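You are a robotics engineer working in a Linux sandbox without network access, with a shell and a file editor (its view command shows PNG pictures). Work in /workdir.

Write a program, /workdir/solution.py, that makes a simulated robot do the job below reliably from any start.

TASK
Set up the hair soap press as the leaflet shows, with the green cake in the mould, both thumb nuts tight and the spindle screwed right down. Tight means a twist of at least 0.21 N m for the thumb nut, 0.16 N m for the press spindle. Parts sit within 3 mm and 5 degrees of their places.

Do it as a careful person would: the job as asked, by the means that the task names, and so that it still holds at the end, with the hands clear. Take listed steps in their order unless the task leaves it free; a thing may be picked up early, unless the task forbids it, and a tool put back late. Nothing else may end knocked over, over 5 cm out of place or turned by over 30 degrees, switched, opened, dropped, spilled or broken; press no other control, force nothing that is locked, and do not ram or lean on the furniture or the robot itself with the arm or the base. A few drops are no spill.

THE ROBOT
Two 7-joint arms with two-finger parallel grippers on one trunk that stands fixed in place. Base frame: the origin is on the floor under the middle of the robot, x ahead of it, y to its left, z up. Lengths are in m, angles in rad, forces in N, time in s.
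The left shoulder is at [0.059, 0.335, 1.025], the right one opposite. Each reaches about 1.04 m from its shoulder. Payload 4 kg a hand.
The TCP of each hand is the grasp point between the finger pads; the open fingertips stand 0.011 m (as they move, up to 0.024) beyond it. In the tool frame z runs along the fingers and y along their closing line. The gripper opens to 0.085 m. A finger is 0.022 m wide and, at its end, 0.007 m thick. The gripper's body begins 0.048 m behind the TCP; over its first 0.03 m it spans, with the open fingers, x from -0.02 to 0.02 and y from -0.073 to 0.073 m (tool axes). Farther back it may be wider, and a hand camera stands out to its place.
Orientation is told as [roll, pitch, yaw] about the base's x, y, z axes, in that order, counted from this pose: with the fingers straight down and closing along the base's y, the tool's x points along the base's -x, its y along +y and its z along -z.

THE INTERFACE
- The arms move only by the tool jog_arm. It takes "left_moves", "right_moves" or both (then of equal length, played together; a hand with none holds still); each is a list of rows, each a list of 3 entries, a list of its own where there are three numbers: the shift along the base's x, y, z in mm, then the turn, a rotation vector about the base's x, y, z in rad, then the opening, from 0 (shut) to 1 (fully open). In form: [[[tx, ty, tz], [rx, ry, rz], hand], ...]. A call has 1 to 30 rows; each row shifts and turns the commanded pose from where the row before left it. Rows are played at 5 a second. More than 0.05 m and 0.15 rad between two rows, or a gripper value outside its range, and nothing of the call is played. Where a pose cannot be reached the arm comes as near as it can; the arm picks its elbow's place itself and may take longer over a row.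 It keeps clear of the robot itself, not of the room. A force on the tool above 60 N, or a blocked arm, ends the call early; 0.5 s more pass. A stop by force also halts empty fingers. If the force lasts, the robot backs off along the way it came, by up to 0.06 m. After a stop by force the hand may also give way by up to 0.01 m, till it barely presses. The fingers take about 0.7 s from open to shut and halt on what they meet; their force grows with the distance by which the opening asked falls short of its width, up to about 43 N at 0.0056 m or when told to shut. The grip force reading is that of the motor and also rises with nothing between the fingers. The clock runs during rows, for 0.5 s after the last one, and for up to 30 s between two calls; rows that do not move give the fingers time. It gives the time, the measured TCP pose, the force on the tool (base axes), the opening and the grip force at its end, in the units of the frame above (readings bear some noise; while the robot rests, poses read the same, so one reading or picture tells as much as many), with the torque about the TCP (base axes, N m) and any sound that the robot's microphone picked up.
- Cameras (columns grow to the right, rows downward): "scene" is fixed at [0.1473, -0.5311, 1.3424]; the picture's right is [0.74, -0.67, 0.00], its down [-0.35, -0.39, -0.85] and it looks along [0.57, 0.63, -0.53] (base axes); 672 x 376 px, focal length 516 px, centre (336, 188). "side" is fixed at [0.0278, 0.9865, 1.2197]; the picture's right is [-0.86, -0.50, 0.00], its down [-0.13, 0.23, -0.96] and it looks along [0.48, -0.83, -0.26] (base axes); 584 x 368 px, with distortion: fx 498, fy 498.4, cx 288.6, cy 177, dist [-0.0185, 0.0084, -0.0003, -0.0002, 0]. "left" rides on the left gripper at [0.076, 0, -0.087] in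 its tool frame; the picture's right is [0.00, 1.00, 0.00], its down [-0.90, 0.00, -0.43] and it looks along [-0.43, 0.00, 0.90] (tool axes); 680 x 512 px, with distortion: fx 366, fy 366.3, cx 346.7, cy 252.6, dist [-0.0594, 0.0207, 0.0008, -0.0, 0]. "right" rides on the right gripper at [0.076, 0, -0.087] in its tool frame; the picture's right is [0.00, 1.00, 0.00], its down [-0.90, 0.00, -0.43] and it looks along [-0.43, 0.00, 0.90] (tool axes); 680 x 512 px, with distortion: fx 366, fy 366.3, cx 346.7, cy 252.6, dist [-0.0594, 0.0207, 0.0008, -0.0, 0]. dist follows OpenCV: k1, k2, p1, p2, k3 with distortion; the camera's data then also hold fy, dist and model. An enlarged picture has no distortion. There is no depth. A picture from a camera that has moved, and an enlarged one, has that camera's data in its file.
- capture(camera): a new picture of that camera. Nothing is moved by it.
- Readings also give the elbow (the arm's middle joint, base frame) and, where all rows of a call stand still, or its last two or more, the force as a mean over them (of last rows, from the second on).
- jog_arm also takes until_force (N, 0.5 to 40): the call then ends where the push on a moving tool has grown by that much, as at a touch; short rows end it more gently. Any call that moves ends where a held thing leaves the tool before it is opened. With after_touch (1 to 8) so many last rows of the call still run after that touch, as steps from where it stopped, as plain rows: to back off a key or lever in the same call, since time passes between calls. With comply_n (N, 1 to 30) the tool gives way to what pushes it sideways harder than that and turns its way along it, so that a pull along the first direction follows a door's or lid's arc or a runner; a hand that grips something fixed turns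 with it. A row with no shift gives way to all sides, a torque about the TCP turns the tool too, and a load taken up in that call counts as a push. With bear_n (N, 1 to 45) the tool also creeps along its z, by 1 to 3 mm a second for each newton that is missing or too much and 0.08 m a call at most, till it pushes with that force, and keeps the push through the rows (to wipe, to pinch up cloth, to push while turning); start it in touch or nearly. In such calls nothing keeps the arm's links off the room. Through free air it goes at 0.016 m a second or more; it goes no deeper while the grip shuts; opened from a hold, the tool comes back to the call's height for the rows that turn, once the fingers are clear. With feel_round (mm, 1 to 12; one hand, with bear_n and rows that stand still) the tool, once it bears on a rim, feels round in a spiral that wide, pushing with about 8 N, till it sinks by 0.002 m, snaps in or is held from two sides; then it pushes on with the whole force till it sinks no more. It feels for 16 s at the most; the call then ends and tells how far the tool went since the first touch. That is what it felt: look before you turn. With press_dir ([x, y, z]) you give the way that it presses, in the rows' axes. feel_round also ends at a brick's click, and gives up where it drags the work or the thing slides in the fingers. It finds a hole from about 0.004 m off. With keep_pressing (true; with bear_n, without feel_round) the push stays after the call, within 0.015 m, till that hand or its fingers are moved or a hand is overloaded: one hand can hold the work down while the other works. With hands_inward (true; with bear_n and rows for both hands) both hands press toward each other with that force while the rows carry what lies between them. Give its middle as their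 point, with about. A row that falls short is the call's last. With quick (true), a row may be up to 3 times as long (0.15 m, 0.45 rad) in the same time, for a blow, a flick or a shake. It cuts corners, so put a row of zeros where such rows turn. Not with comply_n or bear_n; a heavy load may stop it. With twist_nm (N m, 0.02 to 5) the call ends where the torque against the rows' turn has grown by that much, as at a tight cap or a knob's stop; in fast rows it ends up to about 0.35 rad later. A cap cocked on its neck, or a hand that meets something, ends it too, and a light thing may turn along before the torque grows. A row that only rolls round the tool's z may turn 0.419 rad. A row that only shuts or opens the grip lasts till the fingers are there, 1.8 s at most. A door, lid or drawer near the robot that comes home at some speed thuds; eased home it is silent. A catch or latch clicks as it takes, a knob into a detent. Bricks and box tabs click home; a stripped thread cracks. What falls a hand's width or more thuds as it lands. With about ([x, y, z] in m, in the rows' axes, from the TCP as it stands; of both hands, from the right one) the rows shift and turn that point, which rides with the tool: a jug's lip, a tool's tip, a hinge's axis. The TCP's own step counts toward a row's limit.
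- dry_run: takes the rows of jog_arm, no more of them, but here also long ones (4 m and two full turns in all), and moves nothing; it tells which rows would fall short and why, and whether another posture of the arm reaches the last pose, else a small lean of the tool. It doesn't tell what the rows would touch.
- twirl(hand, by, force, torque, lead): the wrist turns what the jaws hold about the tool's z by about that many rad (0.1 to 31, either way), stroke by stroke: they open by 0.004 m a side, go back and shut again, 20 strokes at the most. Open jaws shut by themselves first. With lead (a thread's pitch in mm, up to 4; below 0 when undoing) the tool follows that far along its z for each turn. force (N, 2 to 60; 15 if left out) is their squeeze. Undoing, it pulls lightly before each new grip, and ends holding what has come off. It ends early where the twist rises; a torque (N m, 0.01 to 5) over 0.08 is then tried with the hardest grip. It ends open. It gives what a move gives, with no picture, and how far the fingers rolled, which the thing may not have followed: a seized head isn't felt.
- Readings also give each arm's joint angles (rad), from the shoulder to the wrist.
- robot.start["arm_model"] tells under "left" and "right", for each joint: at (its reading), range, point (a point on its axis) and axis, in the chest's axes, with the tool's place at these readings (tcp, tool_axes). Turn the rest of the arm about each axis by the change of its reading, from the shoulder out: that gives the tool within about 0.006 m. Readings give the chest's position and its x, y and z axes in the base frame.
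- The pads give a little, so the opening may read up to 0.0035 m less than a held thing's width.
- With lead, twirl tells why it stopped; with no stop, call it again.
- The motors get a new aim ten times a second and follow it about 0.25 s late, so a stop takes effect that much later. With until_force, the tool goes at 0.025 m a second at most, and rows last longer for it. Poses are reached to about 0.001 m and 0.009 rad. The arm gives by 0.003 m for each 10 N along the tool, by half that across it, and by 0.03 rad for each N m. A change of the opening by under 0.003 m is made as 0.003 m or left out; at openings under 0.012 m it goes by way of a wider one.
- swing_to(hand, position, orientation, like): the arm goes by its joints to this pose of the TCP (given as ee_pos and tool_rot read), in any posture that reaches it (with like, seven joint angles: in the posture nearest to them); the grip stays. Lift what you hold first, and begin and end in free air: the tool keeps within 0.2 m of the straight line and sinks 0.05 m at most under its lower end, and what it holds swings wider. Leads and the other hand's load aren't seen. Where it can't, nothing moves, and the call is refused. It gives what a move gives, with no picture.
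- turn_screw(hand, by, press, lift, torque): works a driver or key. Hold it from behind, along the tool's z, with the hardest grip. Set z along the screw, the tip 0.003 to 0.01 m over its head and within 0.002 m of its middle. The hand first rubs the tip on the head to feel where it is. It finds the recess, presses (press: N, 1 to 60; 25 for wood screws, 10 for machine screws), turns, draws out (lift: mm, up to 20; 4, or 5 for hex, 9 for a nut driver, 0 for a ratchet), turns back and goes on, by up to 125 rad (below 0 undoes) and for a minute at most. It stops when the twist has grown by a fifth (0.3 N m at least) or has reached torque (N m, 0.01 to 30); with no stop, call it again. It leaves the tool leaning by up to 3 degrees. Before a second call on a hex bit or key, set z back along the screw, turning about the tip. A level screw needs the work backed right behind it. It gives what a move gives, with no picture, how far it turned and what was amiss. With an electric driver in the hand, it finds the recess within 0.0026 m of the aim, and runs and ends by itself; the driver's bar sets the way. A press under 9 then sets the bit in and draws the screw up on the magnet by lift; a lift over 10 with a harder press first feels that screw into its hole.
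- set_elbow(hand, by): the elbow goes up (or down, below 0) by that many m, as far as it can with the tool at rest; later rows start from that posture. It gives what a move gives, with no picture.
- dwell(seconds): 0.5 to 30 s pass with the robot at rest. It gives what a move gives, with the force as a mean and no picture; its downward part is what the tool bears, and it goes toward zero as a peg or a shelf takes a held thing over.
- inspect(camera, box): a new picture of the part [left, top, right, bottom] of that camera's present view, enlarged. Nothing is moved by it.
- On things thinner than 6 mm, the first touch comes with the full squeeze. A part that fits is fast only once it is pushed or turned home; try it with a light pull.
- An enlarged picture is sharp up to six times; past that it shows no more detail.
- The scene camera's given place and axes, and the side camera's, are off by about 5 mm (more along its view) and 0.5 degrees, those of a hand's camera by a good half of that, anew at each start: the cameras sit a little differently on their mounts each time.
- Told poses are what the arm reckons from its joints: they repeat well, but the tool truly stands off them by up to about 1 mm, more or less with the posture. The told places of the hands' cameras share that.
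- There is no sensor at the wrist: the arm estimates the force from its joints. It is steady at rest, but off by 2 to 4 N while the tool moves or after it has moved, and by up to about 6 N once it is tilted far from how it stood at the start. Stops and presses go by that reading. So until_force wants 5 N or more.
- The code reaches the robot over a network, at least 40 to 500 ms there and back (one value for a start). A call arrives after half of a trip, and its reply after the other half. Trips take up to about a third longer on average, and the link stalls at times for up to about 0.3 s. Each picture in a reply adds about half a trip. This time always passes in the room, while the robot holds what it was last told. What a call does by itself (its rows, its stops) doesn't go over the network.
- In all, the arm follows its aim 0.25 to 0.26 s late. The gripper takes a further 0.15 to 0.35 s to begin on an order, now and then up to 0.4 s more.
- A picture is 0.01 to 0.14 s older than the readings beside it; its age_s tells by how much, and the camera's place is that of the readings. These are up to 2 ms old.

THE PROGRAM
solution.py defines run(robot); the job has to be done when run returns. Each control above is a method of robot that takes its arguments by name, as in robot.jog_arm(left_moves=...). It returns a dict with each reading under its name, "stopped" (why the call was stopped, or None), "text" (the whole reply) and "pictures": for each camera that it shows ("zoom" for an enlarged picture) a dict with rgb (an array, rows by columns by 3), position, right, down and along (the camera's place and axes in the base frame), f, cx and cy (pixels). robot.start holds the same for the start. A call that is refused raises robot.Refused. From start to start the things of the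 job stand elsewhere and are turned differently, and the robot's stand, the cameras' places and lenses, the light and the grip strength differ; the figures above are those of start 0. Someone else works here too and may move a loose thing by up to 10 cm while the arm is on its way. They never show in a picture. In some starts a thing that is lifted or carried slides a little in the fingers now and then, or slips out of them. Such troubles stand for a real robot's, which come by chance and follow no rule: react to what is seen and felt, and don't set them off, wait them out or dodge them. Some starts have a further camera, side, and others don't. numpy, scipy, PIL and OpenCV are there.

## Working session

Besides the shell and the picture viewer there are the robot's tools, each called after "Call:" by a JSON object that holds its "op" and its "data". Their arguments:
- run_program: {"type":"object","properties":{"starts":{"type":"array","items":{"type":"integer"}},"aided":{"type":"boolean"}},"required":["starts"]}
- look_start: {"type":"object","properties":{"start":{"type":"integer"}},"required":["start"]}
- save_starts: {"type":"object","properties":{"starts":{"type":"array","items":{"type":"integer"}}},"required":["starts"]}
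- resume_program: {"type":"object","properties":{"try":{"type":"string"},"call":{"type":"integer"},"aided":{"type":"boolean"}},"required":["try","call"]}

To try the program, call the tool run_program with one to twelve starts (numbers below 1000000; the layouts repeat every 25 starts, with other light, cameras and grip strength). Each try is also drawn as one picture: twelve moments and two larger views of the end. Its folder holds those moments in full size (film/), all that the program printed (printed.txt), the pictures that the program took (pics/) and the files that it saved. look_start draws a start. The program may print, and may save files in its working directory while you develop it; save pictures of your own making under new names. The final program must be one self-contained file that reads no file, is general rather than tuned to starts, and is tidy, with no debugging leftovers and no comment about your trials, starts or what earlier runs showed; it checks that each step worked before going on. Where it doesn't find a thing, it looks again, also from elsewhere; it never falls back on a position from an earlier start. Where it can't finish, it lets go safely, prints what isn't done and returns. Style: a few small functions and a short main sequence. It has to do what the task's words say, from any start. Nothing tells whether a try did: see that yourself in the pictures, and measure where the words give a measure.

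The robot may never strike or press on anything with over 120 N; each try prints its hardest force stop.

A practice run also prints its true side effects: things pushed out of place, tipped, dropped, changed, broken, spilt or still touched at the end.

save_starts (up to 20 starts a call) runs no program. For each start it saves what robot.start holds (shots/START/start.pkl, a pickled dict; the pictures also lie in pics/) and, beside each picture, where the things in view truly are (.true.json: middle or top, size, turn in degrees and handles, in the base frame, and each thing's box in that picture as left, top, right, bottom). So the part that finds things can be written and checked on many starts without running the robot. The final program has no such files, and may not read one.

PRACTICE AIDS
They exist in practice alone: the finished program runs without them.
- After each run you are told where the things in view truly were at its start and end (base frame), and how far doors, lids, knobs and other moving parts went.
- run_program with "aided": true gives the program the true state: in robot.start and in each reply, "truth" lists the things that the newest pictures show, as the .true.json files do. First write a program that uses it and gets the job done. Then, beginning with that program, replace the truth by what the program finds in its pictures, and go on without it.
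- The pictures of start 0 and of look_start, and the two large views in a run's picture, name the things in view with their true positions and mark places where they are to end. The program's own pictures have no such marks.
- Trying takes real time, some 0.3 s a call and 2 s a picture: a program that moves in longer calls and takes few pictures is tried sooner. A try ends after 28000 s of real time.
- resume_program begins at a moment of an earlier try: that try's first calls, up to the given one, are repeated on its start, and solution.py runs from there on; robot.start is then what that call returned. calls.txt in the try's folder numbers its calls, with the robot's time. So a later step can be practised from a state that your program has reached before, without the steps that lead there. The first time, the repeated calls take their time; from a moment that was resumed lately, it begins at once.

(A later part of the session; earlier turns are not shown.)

Call:
{"op": "run_program", "data": {"starts": [83,269,276,208,243,215], "aided": true}}

```text
start 83: the program ran to its end; ended at 2026 s after 763 calls; force stops 0; side effects: none; picture: runs/065_start83/film.png
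truly, at the start (base frame, m): press base middle [0.718, -0.065, 0.808], turned -175.0 degrees; flower die middle [0.648, 0.08, 0.763], turned -42.0 degrees; mould ring middle [0.79, 0.064, 0.776], turned -105.0 degrees; soap cake middle [0.616, 0.192, 0.761], turned -102.0 degrees; press piston middle [0.76, 0.162, 0.77], turned -31.0 degrees; press bridge middle [0.565, -0.089, 0.761], turned -88.0 degrees; thumb nut middle [0.556, -0.228, 0.761], turned -154.0 degrees; thumb nut middle [0.581, -0.317, 0.761], turned 82.0 degrees; press spindle middle [0.727, -0.257, 0.788], turned -92.0 degrees; shampoo bar middle [0.638, -0.39, 0.755], turned -94.0 degrees; parts stand middle [0.727, -0.257, 0.766], turned -92.0 degrees; hair oil carton middle [0.758, -0.385, 0.756], turned -94.0 degrees; green mailer left inner wall middle [0.658, -0.501, 0.746], turned to 0.0 degrees (shut 90.0, open 0.0); work board middle [0.777, -0.078, 0.749], turned -92.0 degrees; green mailer left wall top middle [0.658, -0.535, 0.746], turned to 0.0 degrees (shut 90.0, open 0.0); green mailer left front ear middle [0.572, -0.58, 0.746], turned to -0.0 degrees (shut 90.0, open 0.0)
truly, at the end (base frame, m): press base middle [0.719, -0.064, 0.808], turned -175.0 degrees; flower die middle [0.718, -0.064, 0.772], turned -51.0 degrees; mould ring middle [0.718, -0.063, 0.793], turned -120.0 degrees; soap cake middle [0.718, -0.064, 0.792], turned -117.0 degrees; press piston middle [0.718, -0.062, 0.819], turned -49.0 degrees; press bridge middle [0.719, -0.064, 0.846], turned -175.0 degrees; thumb nut middle [0.788, -0.059, 0.86], turned -169.0 degrees; thumb nut middle [0.649, -0.07, 0.86], turned 79.0 degrees; press spindle middle [0.719, -0.064, 0.862], turned -75.0 degrees;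 green mailer left front ear middle [0.572, -0.58, 0.746], turned to -0.0 degrees (shut 90.0, open 0.0); green mailer left inner wall middle [0.658, -0.501, 0.746], turned to 0.0 degrees (shut 90.0, open 0.0); green mailer left wall top middle [0.658, -0.535, 0.746], turned to 0.0 degrees (shut 90.0, open 0.0); shampoo bar middle [0.638, -0.39, 0.755], turned -94.0 degrees; green mailer left outer wall middle [0.658, -0.57, 0.746], turned to -0.0 degrees (shut 90.0, open 0.0); green mailer front wall middle [0.571, -0.7, 0.746], turned to 0.0 degrees (shut 90.0, open 0.0); green mailer left back ear middle [0.745, -0.58, 0.746], turned to 0.0 degrees (shut 90.0, open 0.0)
truly, parts that move: green mailer left inner wall turns from 90 (shut) to 0 (open) degrees: 0 at the start, 0 to 0 on the way, 0 at the end; green mailer left wall top turns from 90 (shut) to 0 (open) degrees: 0 at the start, 0 to 0 on the way, 0 at the end; green mailer left front ear turns from 90 (shut) to 0 (open) degrees: -0 at the start, -0 to -0 on the way, -0 at the end; green mailer left outer wall turns from 90 (shut) to 0 (open) degrees: -0 at the start, -0 to -0 on the way, -0 at the end; green mailer front wall turns from 90 (shut) to 0 (open) degrees: 0 at the start, 0 to 0 on the way, 0 at the end; green mailer left back ear turns from 90 (shut) to 0 (open) degrees: 0 at the start, 0 to 0 on the way, 0 at the end

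start 269: the program ran to its end; ended at 1884 s after 794 calls; force stops 0; side effects: none; picture: runs/065_start269/film.png
truly, at the start (base frame, m): press base middle [0.726, -0.092, 0.808], turned -89.0 degrees; flower die middle [0.575, 0.164, 0.761], turned 111.0 degrees; mould ring middle [0.742, 0.132, 0.776], turned 17.0 degrees; soap cake middle [0.636, 0.068, 0.765], turned -142.0 degrees; press piston middle [0.859, 0.177, 0.766], turned -133.0 degrees; press bridge middle [0.544, -0.094, 0.761], turned -88.0 degrees; thumb nut middle [0.629, -0.161, 0.761], turned 121.0 degrees; thumb nut middle [0.547, -0.259, 0.761], turned 100.0 degrees; press spindle middle [0.72, -0.325, 0.775], turned -2.0 degrees
truly, at the end (base frame, m): press base middle [0.727, -0.092, 0.808], turned -89.0 degrees; flower die middle [0.728, -0.093, 0.772], turned 74.0 degrees; mould ring middle [0.728, -0.093, 0.793], turned -11.0 degrees; soap cake middle [0.726, -0.093, 0.792], turned -162.0 degrees; press piston middle [0.728, -0.094, 0.819], turned -149.0 degrees; press bridge middle [0.726, -0.092, 0.846], turned -90.0 degrees; thumb nut middle [0.726, -0.022, 0.86], turned 97.0 degrees; thumb nut middle [0.728, -0.162, 0.86], turned 69.0 degrees; press spindle middle [0.726, -0.092, 0.862], turned -80.0 degrees; green mailer left front ear middle [0.571, -0.58, 0.746], turned to -0.0 degrees (shut 90.0, open 0.0); green mailer left inner wall middle [0.658, -0.501, 0.746], turned to 0.0 degrees (shut 90.0, open 0.0); green mailer left wall top middle [0.658, -0.535, 0.746], turned to 0.0 degrees (shut 90.0, open 0.0); shampoo bar middle [0.638, -0.39, 0.755], turned -94.0 degrees; green mailer left outer wall middle [0.658, -0.57, 0.746],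 turned to -0.0 degrees (shut 90.0, open 0.0); green mailer front wall middle [0.57, -0.7, 0.746], turned to 0.0 degrees (shut 90.0, open 0.0); green mailer left back ear middle [0.745, -0.58, 0.746], turned to 0.0 degrees (shut 90.0, open 0.0)
truly, parts that move: green mailer left inner wall turns from 90 (shut) to 0 (open) degrees: 0 at the start, 0 to 0 on the way, 0 at the end; green mailer left front ear turns from 90 (shut) to 0 (open) degrees: -0 at the start, -0 to -0 on the way, -0 at the end; green mailer left wall top turns from 90 (shut) to 0 (open) degrees: 0 at the start, 0 to 0 on the way, 0 at the end; green mailer left outer wall turns from 90 (shut) to 0 (open) degrees: -0 at the start, -0 to -0 on the way, -0 at the end; green mailer front wall turns from 90 (shut) to 0 (open) degrees: 0 at the start, 0 to 0 on the way, 0 at the end; green mailer left back ear turns from 90 (shut) to 0 (open) degrees: 0 at the start, 0 to 0 on the way, 0 at the end

start 276: the program ran to its end; ended at 2269 s after 853 calls; force stops 0; side effects: none; picture: runs/065_start276/film.png
truly, at the start (base frame, m): press base middle [0.714, -0.028, 0.808], turned -86.0 degrees; flower die middle [0.711, 0.232, 0.761], turned -114.0 degrees; mould ring middle [0.709, 0.127, 0.776], turned -86.0 degrees; soap cake middle [0.616, 0.121, 0.765], turned 166.0 degrees; press piston middle [0.554, 0.222, 0.767], turned 16.0 degrees; press bridge middle [0.59, -0.037, 0.761], turned -86.0 degrees; thumb nut middle [0.542, -0.108, 0.761], turned -41.0 degrees; thumb nut middle [0.573, -0.219, 0.761], turned -169.0 degrees; press spindle middle [0.692, -0.183, 0.769], turned 76.0 degrees; shampoo bar middle [0.638, -0.34, 0.755], turned -94.0 degrees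; parts stand middle [0.746, -0.207, 0.766], turned -86.0 degrees
truly, at the end (base frame, m): press base middle [0.715, -0.029, 0.808], turned -87.0 degrees; flower die middle [0.715, -0.029, 0.772], turned -158.0 degrees; mould ring middle [0.715, -0.03, 0.793], turned -116.0 degrees; soap cake middle [0.716, -0.029, 0.792], turned 143.0 degrees; press piston middle [0.715, -0.029, 0.819], turned 5.0 degrees; press bridge middle [0.715, -0.029, 0.846], turned -87.0 degrees; thumb nut middle [0.711, 0.041, 0.86], turned -54.0 degrees; thumb nut middle [0.719, -0.099, 0.86], turned 180.0 degrees; press spindle middle [0.715, -0.029, 0.862], turned -167.0 degrees; green mailer left front ear middle [0.572, -0.53, 0.746], turned to -0.0 degrees (shut 90.0, open 0.0); green mailer left wall top middle [0.658, -0.485, 0.746], turned to 0.0 degrees (shut 90.0, open 0.0); green mailer left outer wall middle [0.658, -0.52, 0.746], turned to -0.0 degrees (shut 90.0, open 0.0); green mailer left inner wall middle [0.658, -0.451, 0.746], turned to 0.0 degrees (shut 90.0, open 0.0); green mailer front wall middle [0.571, -0.65, 0.746], turned to 0.0 degrees (shut 90.0, open 0.0); shampoo bar middle [0.638, -0.34, 0.755], turned -94.0 degrees; green mailer middle [0.658, -0.65, 0.746], turned -90.0 degrees
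truly, parts that move: green mailer left inner wall turns from 90 (shut) to 0 (open) degrees: 0 at the start, 0 to 0 on the way, 0 at the end; green mailer left wall top turns from 90 (shut) to 0 (open) degrees: 0 at the start, 0 to 0 on the way, 0 at the end; green mailer left front ear turns from 90 (shut) to 0 (open) degrees: -0 at the start, -0 to -0 on the way, -0 at the end; green mailer left outer wall turns from 90 (shut) to 0 (open) degrees: -0 at the start, -0 to -0 on the way, -0 at the end; green mailer front wall turns from 90 (shut) to 0 (open) degrees: 0 at the start, 0 to 0 on the way, 0 at the end

start 208: the program ran to its end; ended at 1832 s after 709 calls; force stops 0; side effects: none; picture: runs/065_start208/film.png
truly, at the start (base frame, m): press base middle [0.718, -0.065, 0.808], turned -175.0 degrees; flower die middle [0.648, 0.08, 0.763], turned -42.0 degrees; mould ring middle [0.79, 0.064, 0.776], turned -105.0 degrees; soap cake middle [0.616, 0.192, 0.761], turned -102.0 degrees; press piston middle [0.76, 0.162, 0.77], turned -31.0 degrees; press bridge middle [0.565, -0.089, 0.761], turned -88.0 degrees; thumb nut middle [0.556, -0.228, 0.761], turned -154.0 degrees; thumb nut middle [0.581, -0.317, 0.761], turned 82.0 degrees; press spindle middle [0.727, -0.257, 0.788], turned -92.0 degrees
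truly, at the end (base frame, m): press base middle [0.719, -0.065, 0.808], turned -175.0 degrees; flower die middle [0.719, -0.065, 0.772], turned -57.0 degrees; mould ring middle [0.719, -0.065, 0.793], turned -122.0 degrees; soap cake middle [0.718, -0.063, 0.792], turned -114.0 degrees; press piston middle [0.719, -0.064, 0.819], turned -50.0 degrees; press bridge middle [0.719, -0.064, 0.846], turned -176.0 degrees; thumb nut middle [0.788, -0.059, 0.86], turned -164.0 degrees; thumb nut middle [0.649, -0.07, 0.86], turned 79.0 degrees; press spindle middle [0.719, -0.064, 0.862], turned -115.0 degrees; green mailer left front ear middle [0.572, -0.58, 0.746], turned to -0.0 degrees (shut 90.0, open 0.0); green mailer left inner wall middle [0.658, -0.501, 0.746], turned to 0.0 degrees (shut 90.0, open 0.0); green mailer left wall top middle [0.658, -0.535, 0.746], turned to 0.0 degrees (shut 90.0, open 0.0); shampoo bar middle [0.638, -0.39, 0.755], turned -94.0 degrees; green mailer left outer wall middle [0.658, -0.57, 0.746], turned to -0.0 degrees (shut 90.0, open 0.0); green mailer front wall middle [0.571, -0.7, 0.746], turned to 0.0 degrees (shut 90.0, open 0.0); green mailer middle [0.658, -0.7, 0.746], turned -90.0 degrees
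truly, parts that move: green mailer left inner wall turns from 90 (shut) to 0 (open) degrees: 0 at the start, 0 to 0 on the way, 0 at the end; green mailer left front ear turns from 90 (shut) to 0 (open) degrees: -0 at the start, -0 to -0 on the way, -0 at the end; green mailer left wall top turns from 90 (shut) to 0 (open) degrees: 0 at the start, 0 to 0 on the way, 0 at the end; green mailer left outer wall turns from 90 (shut) to 0 (open) degrees: -0 at the start, -0 to -0 on the way, -0 at the end; green mailer front wall turns from 90 (shut) to 0 (open) degrees: 0 at the start, 0 to 0 on the way, 0 at the end; green mailer left back ear turns from 90 (shut) to 0 (open) degrees: 0 at the start, 0 to 0 on the way, 0 at the end

start 243: the program ran to its end; ended at 1948 s after 781 calls; force stops 0; side effects: none; picture: runs/065_start243/film.png
truly, at the start (base frame, m): press base middle [0.713, 0.03, 0.808], turned -90.0 degrees; flower die middle [0.593, 0.18, 0.763], turned -90.0 degrees; mould ring middle [0.742, 0.169, 0.776], turned 2.0 degrees; soap cake middle [0.661, 0.169, 0.765], turned 78.0 degrees; press piston middle [0.735, 0.264, 0.77], turned -48.0 degrees; press bridge middle [0.541, 0.048, 0.761], turned -103.0 degrees; thumb nut middle [0.628, -0.11, 0.761], turned -90.0 degrees; thumb nut middle [0.562, -0.128, 0.761], turned -28.0 degrees; press spindle middle [0.735, -0.246, 0.76], turned -57.0 degrees; shampoo bar middle [0.638, -0.29, 0.755], turned -94.0 degrees; parts stand middle [0.733, -0.15, 0.766], turned -90.0 degrees; hair oil carton middle [0.761, -0.29, 0.756], turned -88.0 degrees; green mailer left inner wall middle [0.658, -0.401, 0.746], turned to 0.0 degrees (shut 90.0, open 0.0); green mailer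 left wall top middle [0.658, -0.435, 0.746], turned to 0.0 degrees (shut 90.0, open 0.0); work board middle [0.778, 0.03, 0.749], turned -90.0 degrees; green mailer left front ear middle [0.571, -0.48, 0.746], turned to -0.0 degrees (shut 90.0, open 0.0)
truly, at the end (base frame, m): press base middle [0.714, 0.03, 0.808], turned -90.0 degrees; flower die middle [0.713, 0.029, 0.772], turned -113.0 degrees; mould ring middle [0.713, 0.029, 0.793], turned 16.0 degrees; soap cake middle [0.711, 0.03, 0.792], turned 79.0 degrees; press piston middle [0.713, 0.029, 0.819], turned -70.0 degrees; press bridge middle [0.714, 0.031, 0.846], turned -91.0 degrees; thumb nut middle [0.714, 0.1, 0.86], turned -100.0 degrees; thumb nut middle [0.713, -0.04, 0.86], turned -59.0 degrees; press spindle middle [0.714, 0.031, 0.862], turned 100.0 degrees; green mailer left front ear middle [0.571, -0.48, 0.746], turned to -0.0 degrees (shut 90.0, open 0.0); green mailer front wall middle [0.57, -0.6, 0.746], turned to 0.0 degrees (shut 90.0, open 0.0); green mailer left outer wall middle [0.658, -0.47, 0.746], turned to -0.0 degrees (shut 90.0, open 0.0); green mailer left wall top middle [0.658, -0.435, 0.746], turned to 0.0 degrees (shut 90.0, open 0.0); green mailer left inner wall middle [0.658, -0.401, 0.746], turned to 0.0 degrees (shut 90.0, open 0.0); green mailer middle [0.658, -0.6, 0.746], turned -90.0 degrees; green mailer left back ear middle [0.745, -0.48, 0.746], turned to 0.0 degrees (shut 90.0, open 0.0)
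truly, parts that move: green mailer left inner wall turns from 90 (shut) to 0 (open) degrees: 0 at the start, 0 to 0 on the way, 0 at the end; green mailer left wall top turns from 90 (shut) to 0 (open) degrees: 0 at the start, 0 to 0 on the way, 0 at the end; green mailer left front ear turns from 90 (shut) to 0 (open) degrees: -0 at the start, -0 to -0 on the way, -0 at the end; green mailer left outer wall turns from 90 (shut) to 0 (open) degrees: -0 at the start, -0 to -0 on the way, -0 at the end; green mailer front wall turns from 90 (shut) to 0 (open) degrees: 0 at the start, 0 to 0 on the way, 0 at the end; green mailer left back ear turns from 90 (shut) to 0 (open) degrees: 0 at the start, 0 to 0 on the way, 0 at the end; green mailer right front ear turns from 90 (shut) to 0 (open) degrees: -0 at the start, -0 to -0 on the way, -0 at the end

start 215: the program ran to its end; ended at 1564 s after 672 calls; force stops 0; side effects: none; picture: runs/065_start215/film.png
truly, at the start (base frame, m): press base middle [0.727, -0.035, 0.808], turned -85.0 degrees; flower die middle [0.577, 0.219, 0.763], turned -74.0 degrees; mould ring middle [0.729, 0.143, 0.776], turned -88.0 degrees; soap cake middle [0.65, 0.138, 0.765], turned 115.0 degrees; press piston middle [0.713, 0.237, 0.77], turned 151.0 degrees; press bridge middle [0.606, 0.007, 0.761], turned 107.0 degrees; thumb nut middle [0.549, -0.166, 0.761], turned 13.0 degrees; thumb nut middle [0.585, -0.234, 0.761], turned -144.0 degrees; press spindle middle [0.721, -0.264, 0.775], turned 5.0 degrees; shampoo bar middle [0.638, -0.34, 0.755], turned -94.0 degrees
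truly, at the end (base frame, m): press base middle [0.727, -0.035, 0.808], turned -85.0 degrees; flower die middle [0.728, -0.035, 0.772], turned -113.0 degrees; mould ring middle [0.729, -0.035, 0.793], turned -113.0 degrees; soap cake middle [0.726, -0.036, 0.792], turned 106.0 degrees; press piston middle [0.729, -0.035, 0.819], turned 152.0 degrees; press bridge middle [0.728, -0.036, 0.846], turned 95.0 degrees; thumb nut middle [0.722, 0.035, 0.86], turned 15.0 degrees; thumb nut middle [0.733, -0.105, 0.86], turned -165.0 degrees; press spindle middle [0.728, -0.036, 0.862], turned -125.0 degrees; green mailer left front ear middle [0.571, -0.53, 0.746], turned to -0.0 degrees (shut 90.0, open 0.0); green mailer left wall top middle [0.658, -0.485, 0.746], turned to 0.0 degrees (shut 90.0, open 0.0); green mailer left outer wall middle [0.658, -0.52, 0.746], turned to -0.0 degrees (shut 90.0, open 0.0); green mailer left inner wall middle [0.658, -0.451, 0.746], turned to 0.0 degrees (shut 90.0, open 0.0); green mailer front wall middle [0.57, -0.65, 0.746], turned to 0.0 degrees (shut 90.0, open 0.0); shampoo bar middle [0.638, -0.34, 0.755], turned -94.0 degrees; green mailer middle [0.658, -0.65, 0.746], turned -90.0 degrees
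truly, parts that move: green mailer left inner wall turns from 90 (shut) to 0 (open) degrees: 0 at the start, 0 to 0 on the way, 0 at the end; green mailer left wall top turns from 90 (shut) to 0 (open) degrees: 0 at the start, 0 to 0 on the way, 0 at the end; green mailer left front ear turns from 90 (shut) to 0 (open) degrees: -0 at the start, -0 to -0 on the way, -0 at the end; green mailer left outer wall turns from 90 (shut) to 0 (open) degrees: -0 at the start, -0 to -0 on the way, -0 at the end; green mailer front wall turns from 90 (shut) to 0 (open) degrees: 0 at the start, 0 to 0 on the way, 0 at the end
```

```bash
cd /workdir; cat dev/final.sh; dev/final.sh; cp solution.py dev/final_v5.py; wc solution.py; grep -nE "note\(|log\(|show\(|keep\(|DEV|truth|open\(" solution.py | head
```

```text
#!/bin/bash
cd /workdir; cat src/[a-z]_*.py | grep -v '# dev$' > solution.py; python3 -c "import ast;ast.parse(open('solution.py').read())" && wc -l solution.py
awk 'length>120 {print FILENAME": "FNR": "length}' solution.py
1256 solution.py
 1256  8011 61328 solution.py
```

```bash
cd /workdir; ls -d */065_* 065_* 2>/dev/null | head; cat dev/sum.sh; for s in 83 276; do dev/sum.sh 065_start$s | head -40; done
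```

```text
runs/065_start208
runs/065_start215
runs/065_start243
runs/065_start269
runs/065_start276
runs/065_start83
#!/bin/bash
# short digest of runs
for d in "$@"; do echo "#### $d"; awk '
/^  stroke/ {s=s" "$2($4==1?"!":""); next}
/the torque grew/ {next}
/joints/ {j++; if (j<3) print substr($0,1,130); next}
/^base|^survey|^put cost|neighbour|^calibrated|^measure|^again|^near|^width|^load|^PUT|^ON PRESS/ {if (ENVIRON["V"]) {if (s) print "strokes"s; s=""; print substr($0,1,130)}; next}
{if (s) print "strokes"s; s=""; print substr($0,1,($1=="TRUE"?330:150))}' $(ls /workdir/runs/$d/log.txt /workdir/runs/$d/printed.txt 2>/dev/null | head -1); done
#### 065_start83
=== checkpoint 1 calls 20 time 39.5 real 192 cpu 58
plan flower die cost 0.24 right grip 1 lean 12 tilt 0 -> 0 [ 7.63 -9.26  4.37] [  5.07 -10.88   2.74] [ 0.72 -0.06  0.76]
plan flower die cost 0.24 right grip 1 lean 12 tilt 0 -> 0 [  6.05 -10.36  -4.77] [  5.07 -10.88   2.74] [ 0.72 -0.06  0.76]
back [0. 0. 0.]
=== checkpoint 2 calls 60 time 161.4 real 259 cpu 68
plan mould ring cost 0.48 left grip 2 lean 24 tilt 0 -> 0 [ -8.52 -22.44  -0.5 ] [-13.82 -19.62  -3.93] [ 0.72 -0.07  0.77]
back [0. 0. 0.]
=== checkpoint 3 calls 82 time 210.1 real 294 cpu 72
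plan soap cake cost 0.48 left grip 2 lean 24 tilt 15 -> 0 [-22.07 -22.23  -1.83] [-13.75 -19.67  -3.77] [ 0.72 -0.06  0.81]
back [0. 0. 0.]
=== checkpoint 4 calls 104 time 258.8 real 327 cpu 78
plan press piston cost 0.48 left grip 2 lean 24 tilt 0 -> 0 [ -7.23 -22.88  -3.76] [-13.78 -19.65  -3.92] [ 0.72 -0.06  0.8 ]
back [0. 0. 0.]
=== checkpoint 5 calls 126 time 307.3 real 363 cpu 83
TRUE {'base': [[0.0, 0.0, 0.0, 0]], 'die': [[0.0, 1.0, -36.0, 0]], 'ring': [[-1.0, 2.0, -15.0, 0]], 'cake': [[0.0, 1.0, -16.0, 0]], 'piston': [[-1.0, 2.0, 11.0, 0]], 'board': [[59.0, -13.0, -59.0, 0]]}
plan press bridge cost 0.53 right grip 1 lean 12 tilt 0 -> 0 [11.99  0.36 66.23] [  1.06 -11.95 -17.24] [ 0.72 -0.06  0.84]
back [0. 0. 0.]
=== checkpoint 6 calls 154 time 370.6 real 411 cpu 89
plan thumb nut cost 0.48 right grip 2 lean 24 tilt 0 -> 0 [  5.73 -23.31   1.84] [ 10.17 -21.74   4.39] [ 0.79 -0.06  0.86]
back [0. 0. 0.]
=== checkpoint 7t calls 176 time 419.6 real 453 cpu 98
strokes right lean 24 [ 70.72 -29.28]
strokes 100 100 100 100 100 100 93! 100 100 100 100 100 100 99! 100 100 100 100 100 100 100 100 86! 19! 100 85! 24! 65! 92! 44! 46! 43! 100 100 100 72! 91! 100 41! 27! 29! 73! 30! 56! 90! 100 100 51! 100 6! 50 6! 6! 50 50
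=== checkpoint 7 calls 408 time 1020.2 real 926 cpu 102
plan thumb nut cost 0.00 right grip 0 lean 0 tilt 0 -> 0 [-0.    0.   -1.75] [ 0.  -0.   0.8] [ 0.65 -0.07  0.86]
back [0. 0. 0.]
=== checkpoint 8t calls 432 time 1076.4 real 975 cpu 116
strokes right lean 0 [ 94.04 -45.96]
strokes 140 140 140 140 140 140 140 140 140 140 140 140 140 140 140 140 39! 140 48! 136! 140 67! 25! 140 33! 47! 74! 95! 5! 94! 96! 46! 140 140 32! 50! 140 4! 2! 3! 4! 50 50
=== checkpoint 8 calls 616 time 1605.3 real 1410 cpu 121
plan press spindle cost 0.24 right grip 1 lean 12 tilt 0 -> 0 [  1.7  -11.88   1.55] [  5.   -10.91   2.44] [ 0.72 -0.06  0.85]
back [0. 0. 0.]
=== checkpoint 9t calls 637 time 1677.9 real 1482 cpu 157
TRUE {'base': [[0.0, 0.0, 0.0, 0]], 'die': [[0.0, 1.0, -36.0, 0]], 'ring': [[0.0, 2.0, -15.0, 0]], 'cake': [[0.0, 1.0, -16.0, 0]], 'piston': [[0.0, 2.0, 11.0, 0]], 'bridge': [[1.0, 1.0, 38.0, 0]], 'nut': [[70.0, 6.0, 52.0, 0], [-69.0, -5.0, 52.0, 0]], 'spindle': [[1.0, 1.0, 64.0, 0]], 'board': [[59.0, -13.0, -59.0, 0]]}
strokes right lean 12 [ 82.2 -37.8]
strokes 120 68! 120 120 120 120 120 120 120 120 120 120 120 120 120 120 120 120 47! 7! 7! 5! 0! 2! 1! 1! 50 50
=== checkpoint 9 calls 763 time 2025.8 real 1738 cpu 162
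TRUE {'base': [[0.0, 0.0, 0.0, 0]], 'die': [[-1.0, 0.0, -36.0, 0]], 'ring': [[-1.0, 1.0, -15.0, 0]], 'cake': [[-1.0, 0.0, -16.0, 0]], 'piston': [[-1.0, 2.0, 11.0, 0]], 'bridge': [[0.0, 0.0, 38.0, 0]], 'nut': [[69.0, 5.0, 52.0, 0], [-70.0, -6.0, 52.0, 0]], 'spindle': [[0.0, 0.0, 54.0, 0]], 'board': [[58.0, -14.0, -59.0, 0]]}
#### 065_start276
=== checkpoint 1 calls 20 time 37.8 real 183 cpu 56
plan flower die cost 0.79 left grip 3 lean 36 tilt 14 -> 0 [-23.67 -36.38  -5.04] [  2.35 -35.92  32.95] [ 0.71 -0.03  0.76]
Trouble: the flower die has been moved.
Trouble: the flower die is not on the press.
plan flower die cost 0.97 right grip 4 lean 48 tilt 0 -> 0 [ 32.93 -34.92  -0.72] [ 11.4  -46.63 -11.43] [ 0.71 -0.03  0.76]
   [66 joints right] [ 1.16  1.04  0.64  1.07 -0.51  0.37 -0.1 ] elbow [0.214, 0.002, 1.2329]
plan flower die cost 0.97 right grip 4 lean 48 tilt 0 -> 0 [ 33.63 -34.25   0.42] [ 11.4  -46.63 -11.43] [ 0.71 -0.03  0.76]
back [0. 0. 0.]
=== checkpoint 2 calls 89 time 242.9 real 324 cpu 104
plan mould ring cost 0.50 left grip 2 lean 24 tilt 0 -> 0 [ -7.16 -22.91   0.45] [-17.35 -16.58 -17.31] [ 0.71 -0.03  0.77]
back [0. 0. 0.]
=== checkpoint 3 calls 117 time 303.0 real 369 cpu 111
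plan soap cake cost 0.24 right grip 1 lean 12 tilt 0 -> 0 [ 7.24 -9.57 -2.15] [  4.83 -10.99  -1.31] [ 0.72 -0.03  0.81]
plan soap cake cost 0.24 right grip 1 lean 12 tilt 0 -> 0 [ 8.21 -8.75  3.87] [  4.83 -10.99  -1.31] [ 0.72 -0.03  0.81]
back [0. 0. 0.]
=== checkpoint 4 calls 149 time 374.5 real 420 cpu 121
plan press piston cost 0.48 left grip 2 lean 24 tilt 19 -> 0 [-23.32 -25.64   1.3 ] [-10.61 -21.53   2.87] [ 0.71 -0.03  0.8 ]
back [0. 0. 0.]
=== checkpoint 5 calls 177 time 437.5 real 468 cpu 129
TRUE {'base': [[0.0, 0.0, 0.0, 0]], 'die': [[1.0, -1.0, -36.0, 0]], 'ring': [[1.0, -1.0, -15.0, 0]], 'cake': [[1.0, 0.0, -16.0, 0]], 'piston': [[1.0, -1.0, 11.0, 0]], 'board': [[65.0, 4.0, -59.0, 0]]}
plan press bridge cost 1.10 left grip 3 lean 36 tilt 0 -> 0 [-35.92  -2.36 -51.71] [-35.93  -2.28 -57.81] [ 0.72 -0.03  0.84]
plan press bridge cost 1.10 left grip 3 lean 36 tilt 0 -> 0 [-35.92  -2.36 -51.68] [-35.93  -2.28 -57.81] [ 0.72 -0.03  0.84]
back [0. 0. 0.]
=== checkpoint 6 calls 207 time 506.6 real 523 cpu 136
plan thumb nut cost 0.24 left grip 1 lean 12 tilt 0 -> 0 [-8.06 -8.89  0.36] [ -5.32 -10.75  -2.01] [0.71 0.04 0.86]
plan thumb nut cost 0.24 left grip 1 lean 12 tilt 0 -> 0 [-8.15 -8.81 -0.25] [ -5.32 -10.75  -2.01] [0.71 0.04 0.86]
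back [0. 0. 0.]
   [stop 225] stopped in row 6 (left hand): the held thing left the tool; the commanded pose is now the measured one
Trouble: the left arm was stopped on its way.
Trouble: the thumb nut is not on the press.
plan thumb nut cost 0.48 right grip 2 lean 24 tilt 0 -> 0 [ 10.3  -21.68   0.09] [ 13.35 -19.94   3.83] [0.71 0.04 0.86]
back [0. 0. 0.]
=== checkpoint 7t calls 275 time 691.0 real 755 cpu 279
strokes left lean 24 [ 45.7 -94.3]
strokes 140 140 140 140 140 140 140 140 140 140 140 140 140 140 140 140 140 140 140 140 140 140 140 131! 140 140 140 140 140 40! 20! 50 50 50 50
strokes left lean 24 [ 45.68 -94.32]
strokes 140 140 140 140 140 69! 140 140 140 140 140 140 140 140 1! 49! 50 0! 50 50
=== checkpoint 7 calls 517 time 1373.1 real 1281 cpu 285
plan thumb nut cost 0.24 right grip 1 lean 12 tilt 0 -> 0 [  2.51 -11.73  -0.63] [  4.82 -10.99   4.02] [ 0.72 -0.1   0.86]
```

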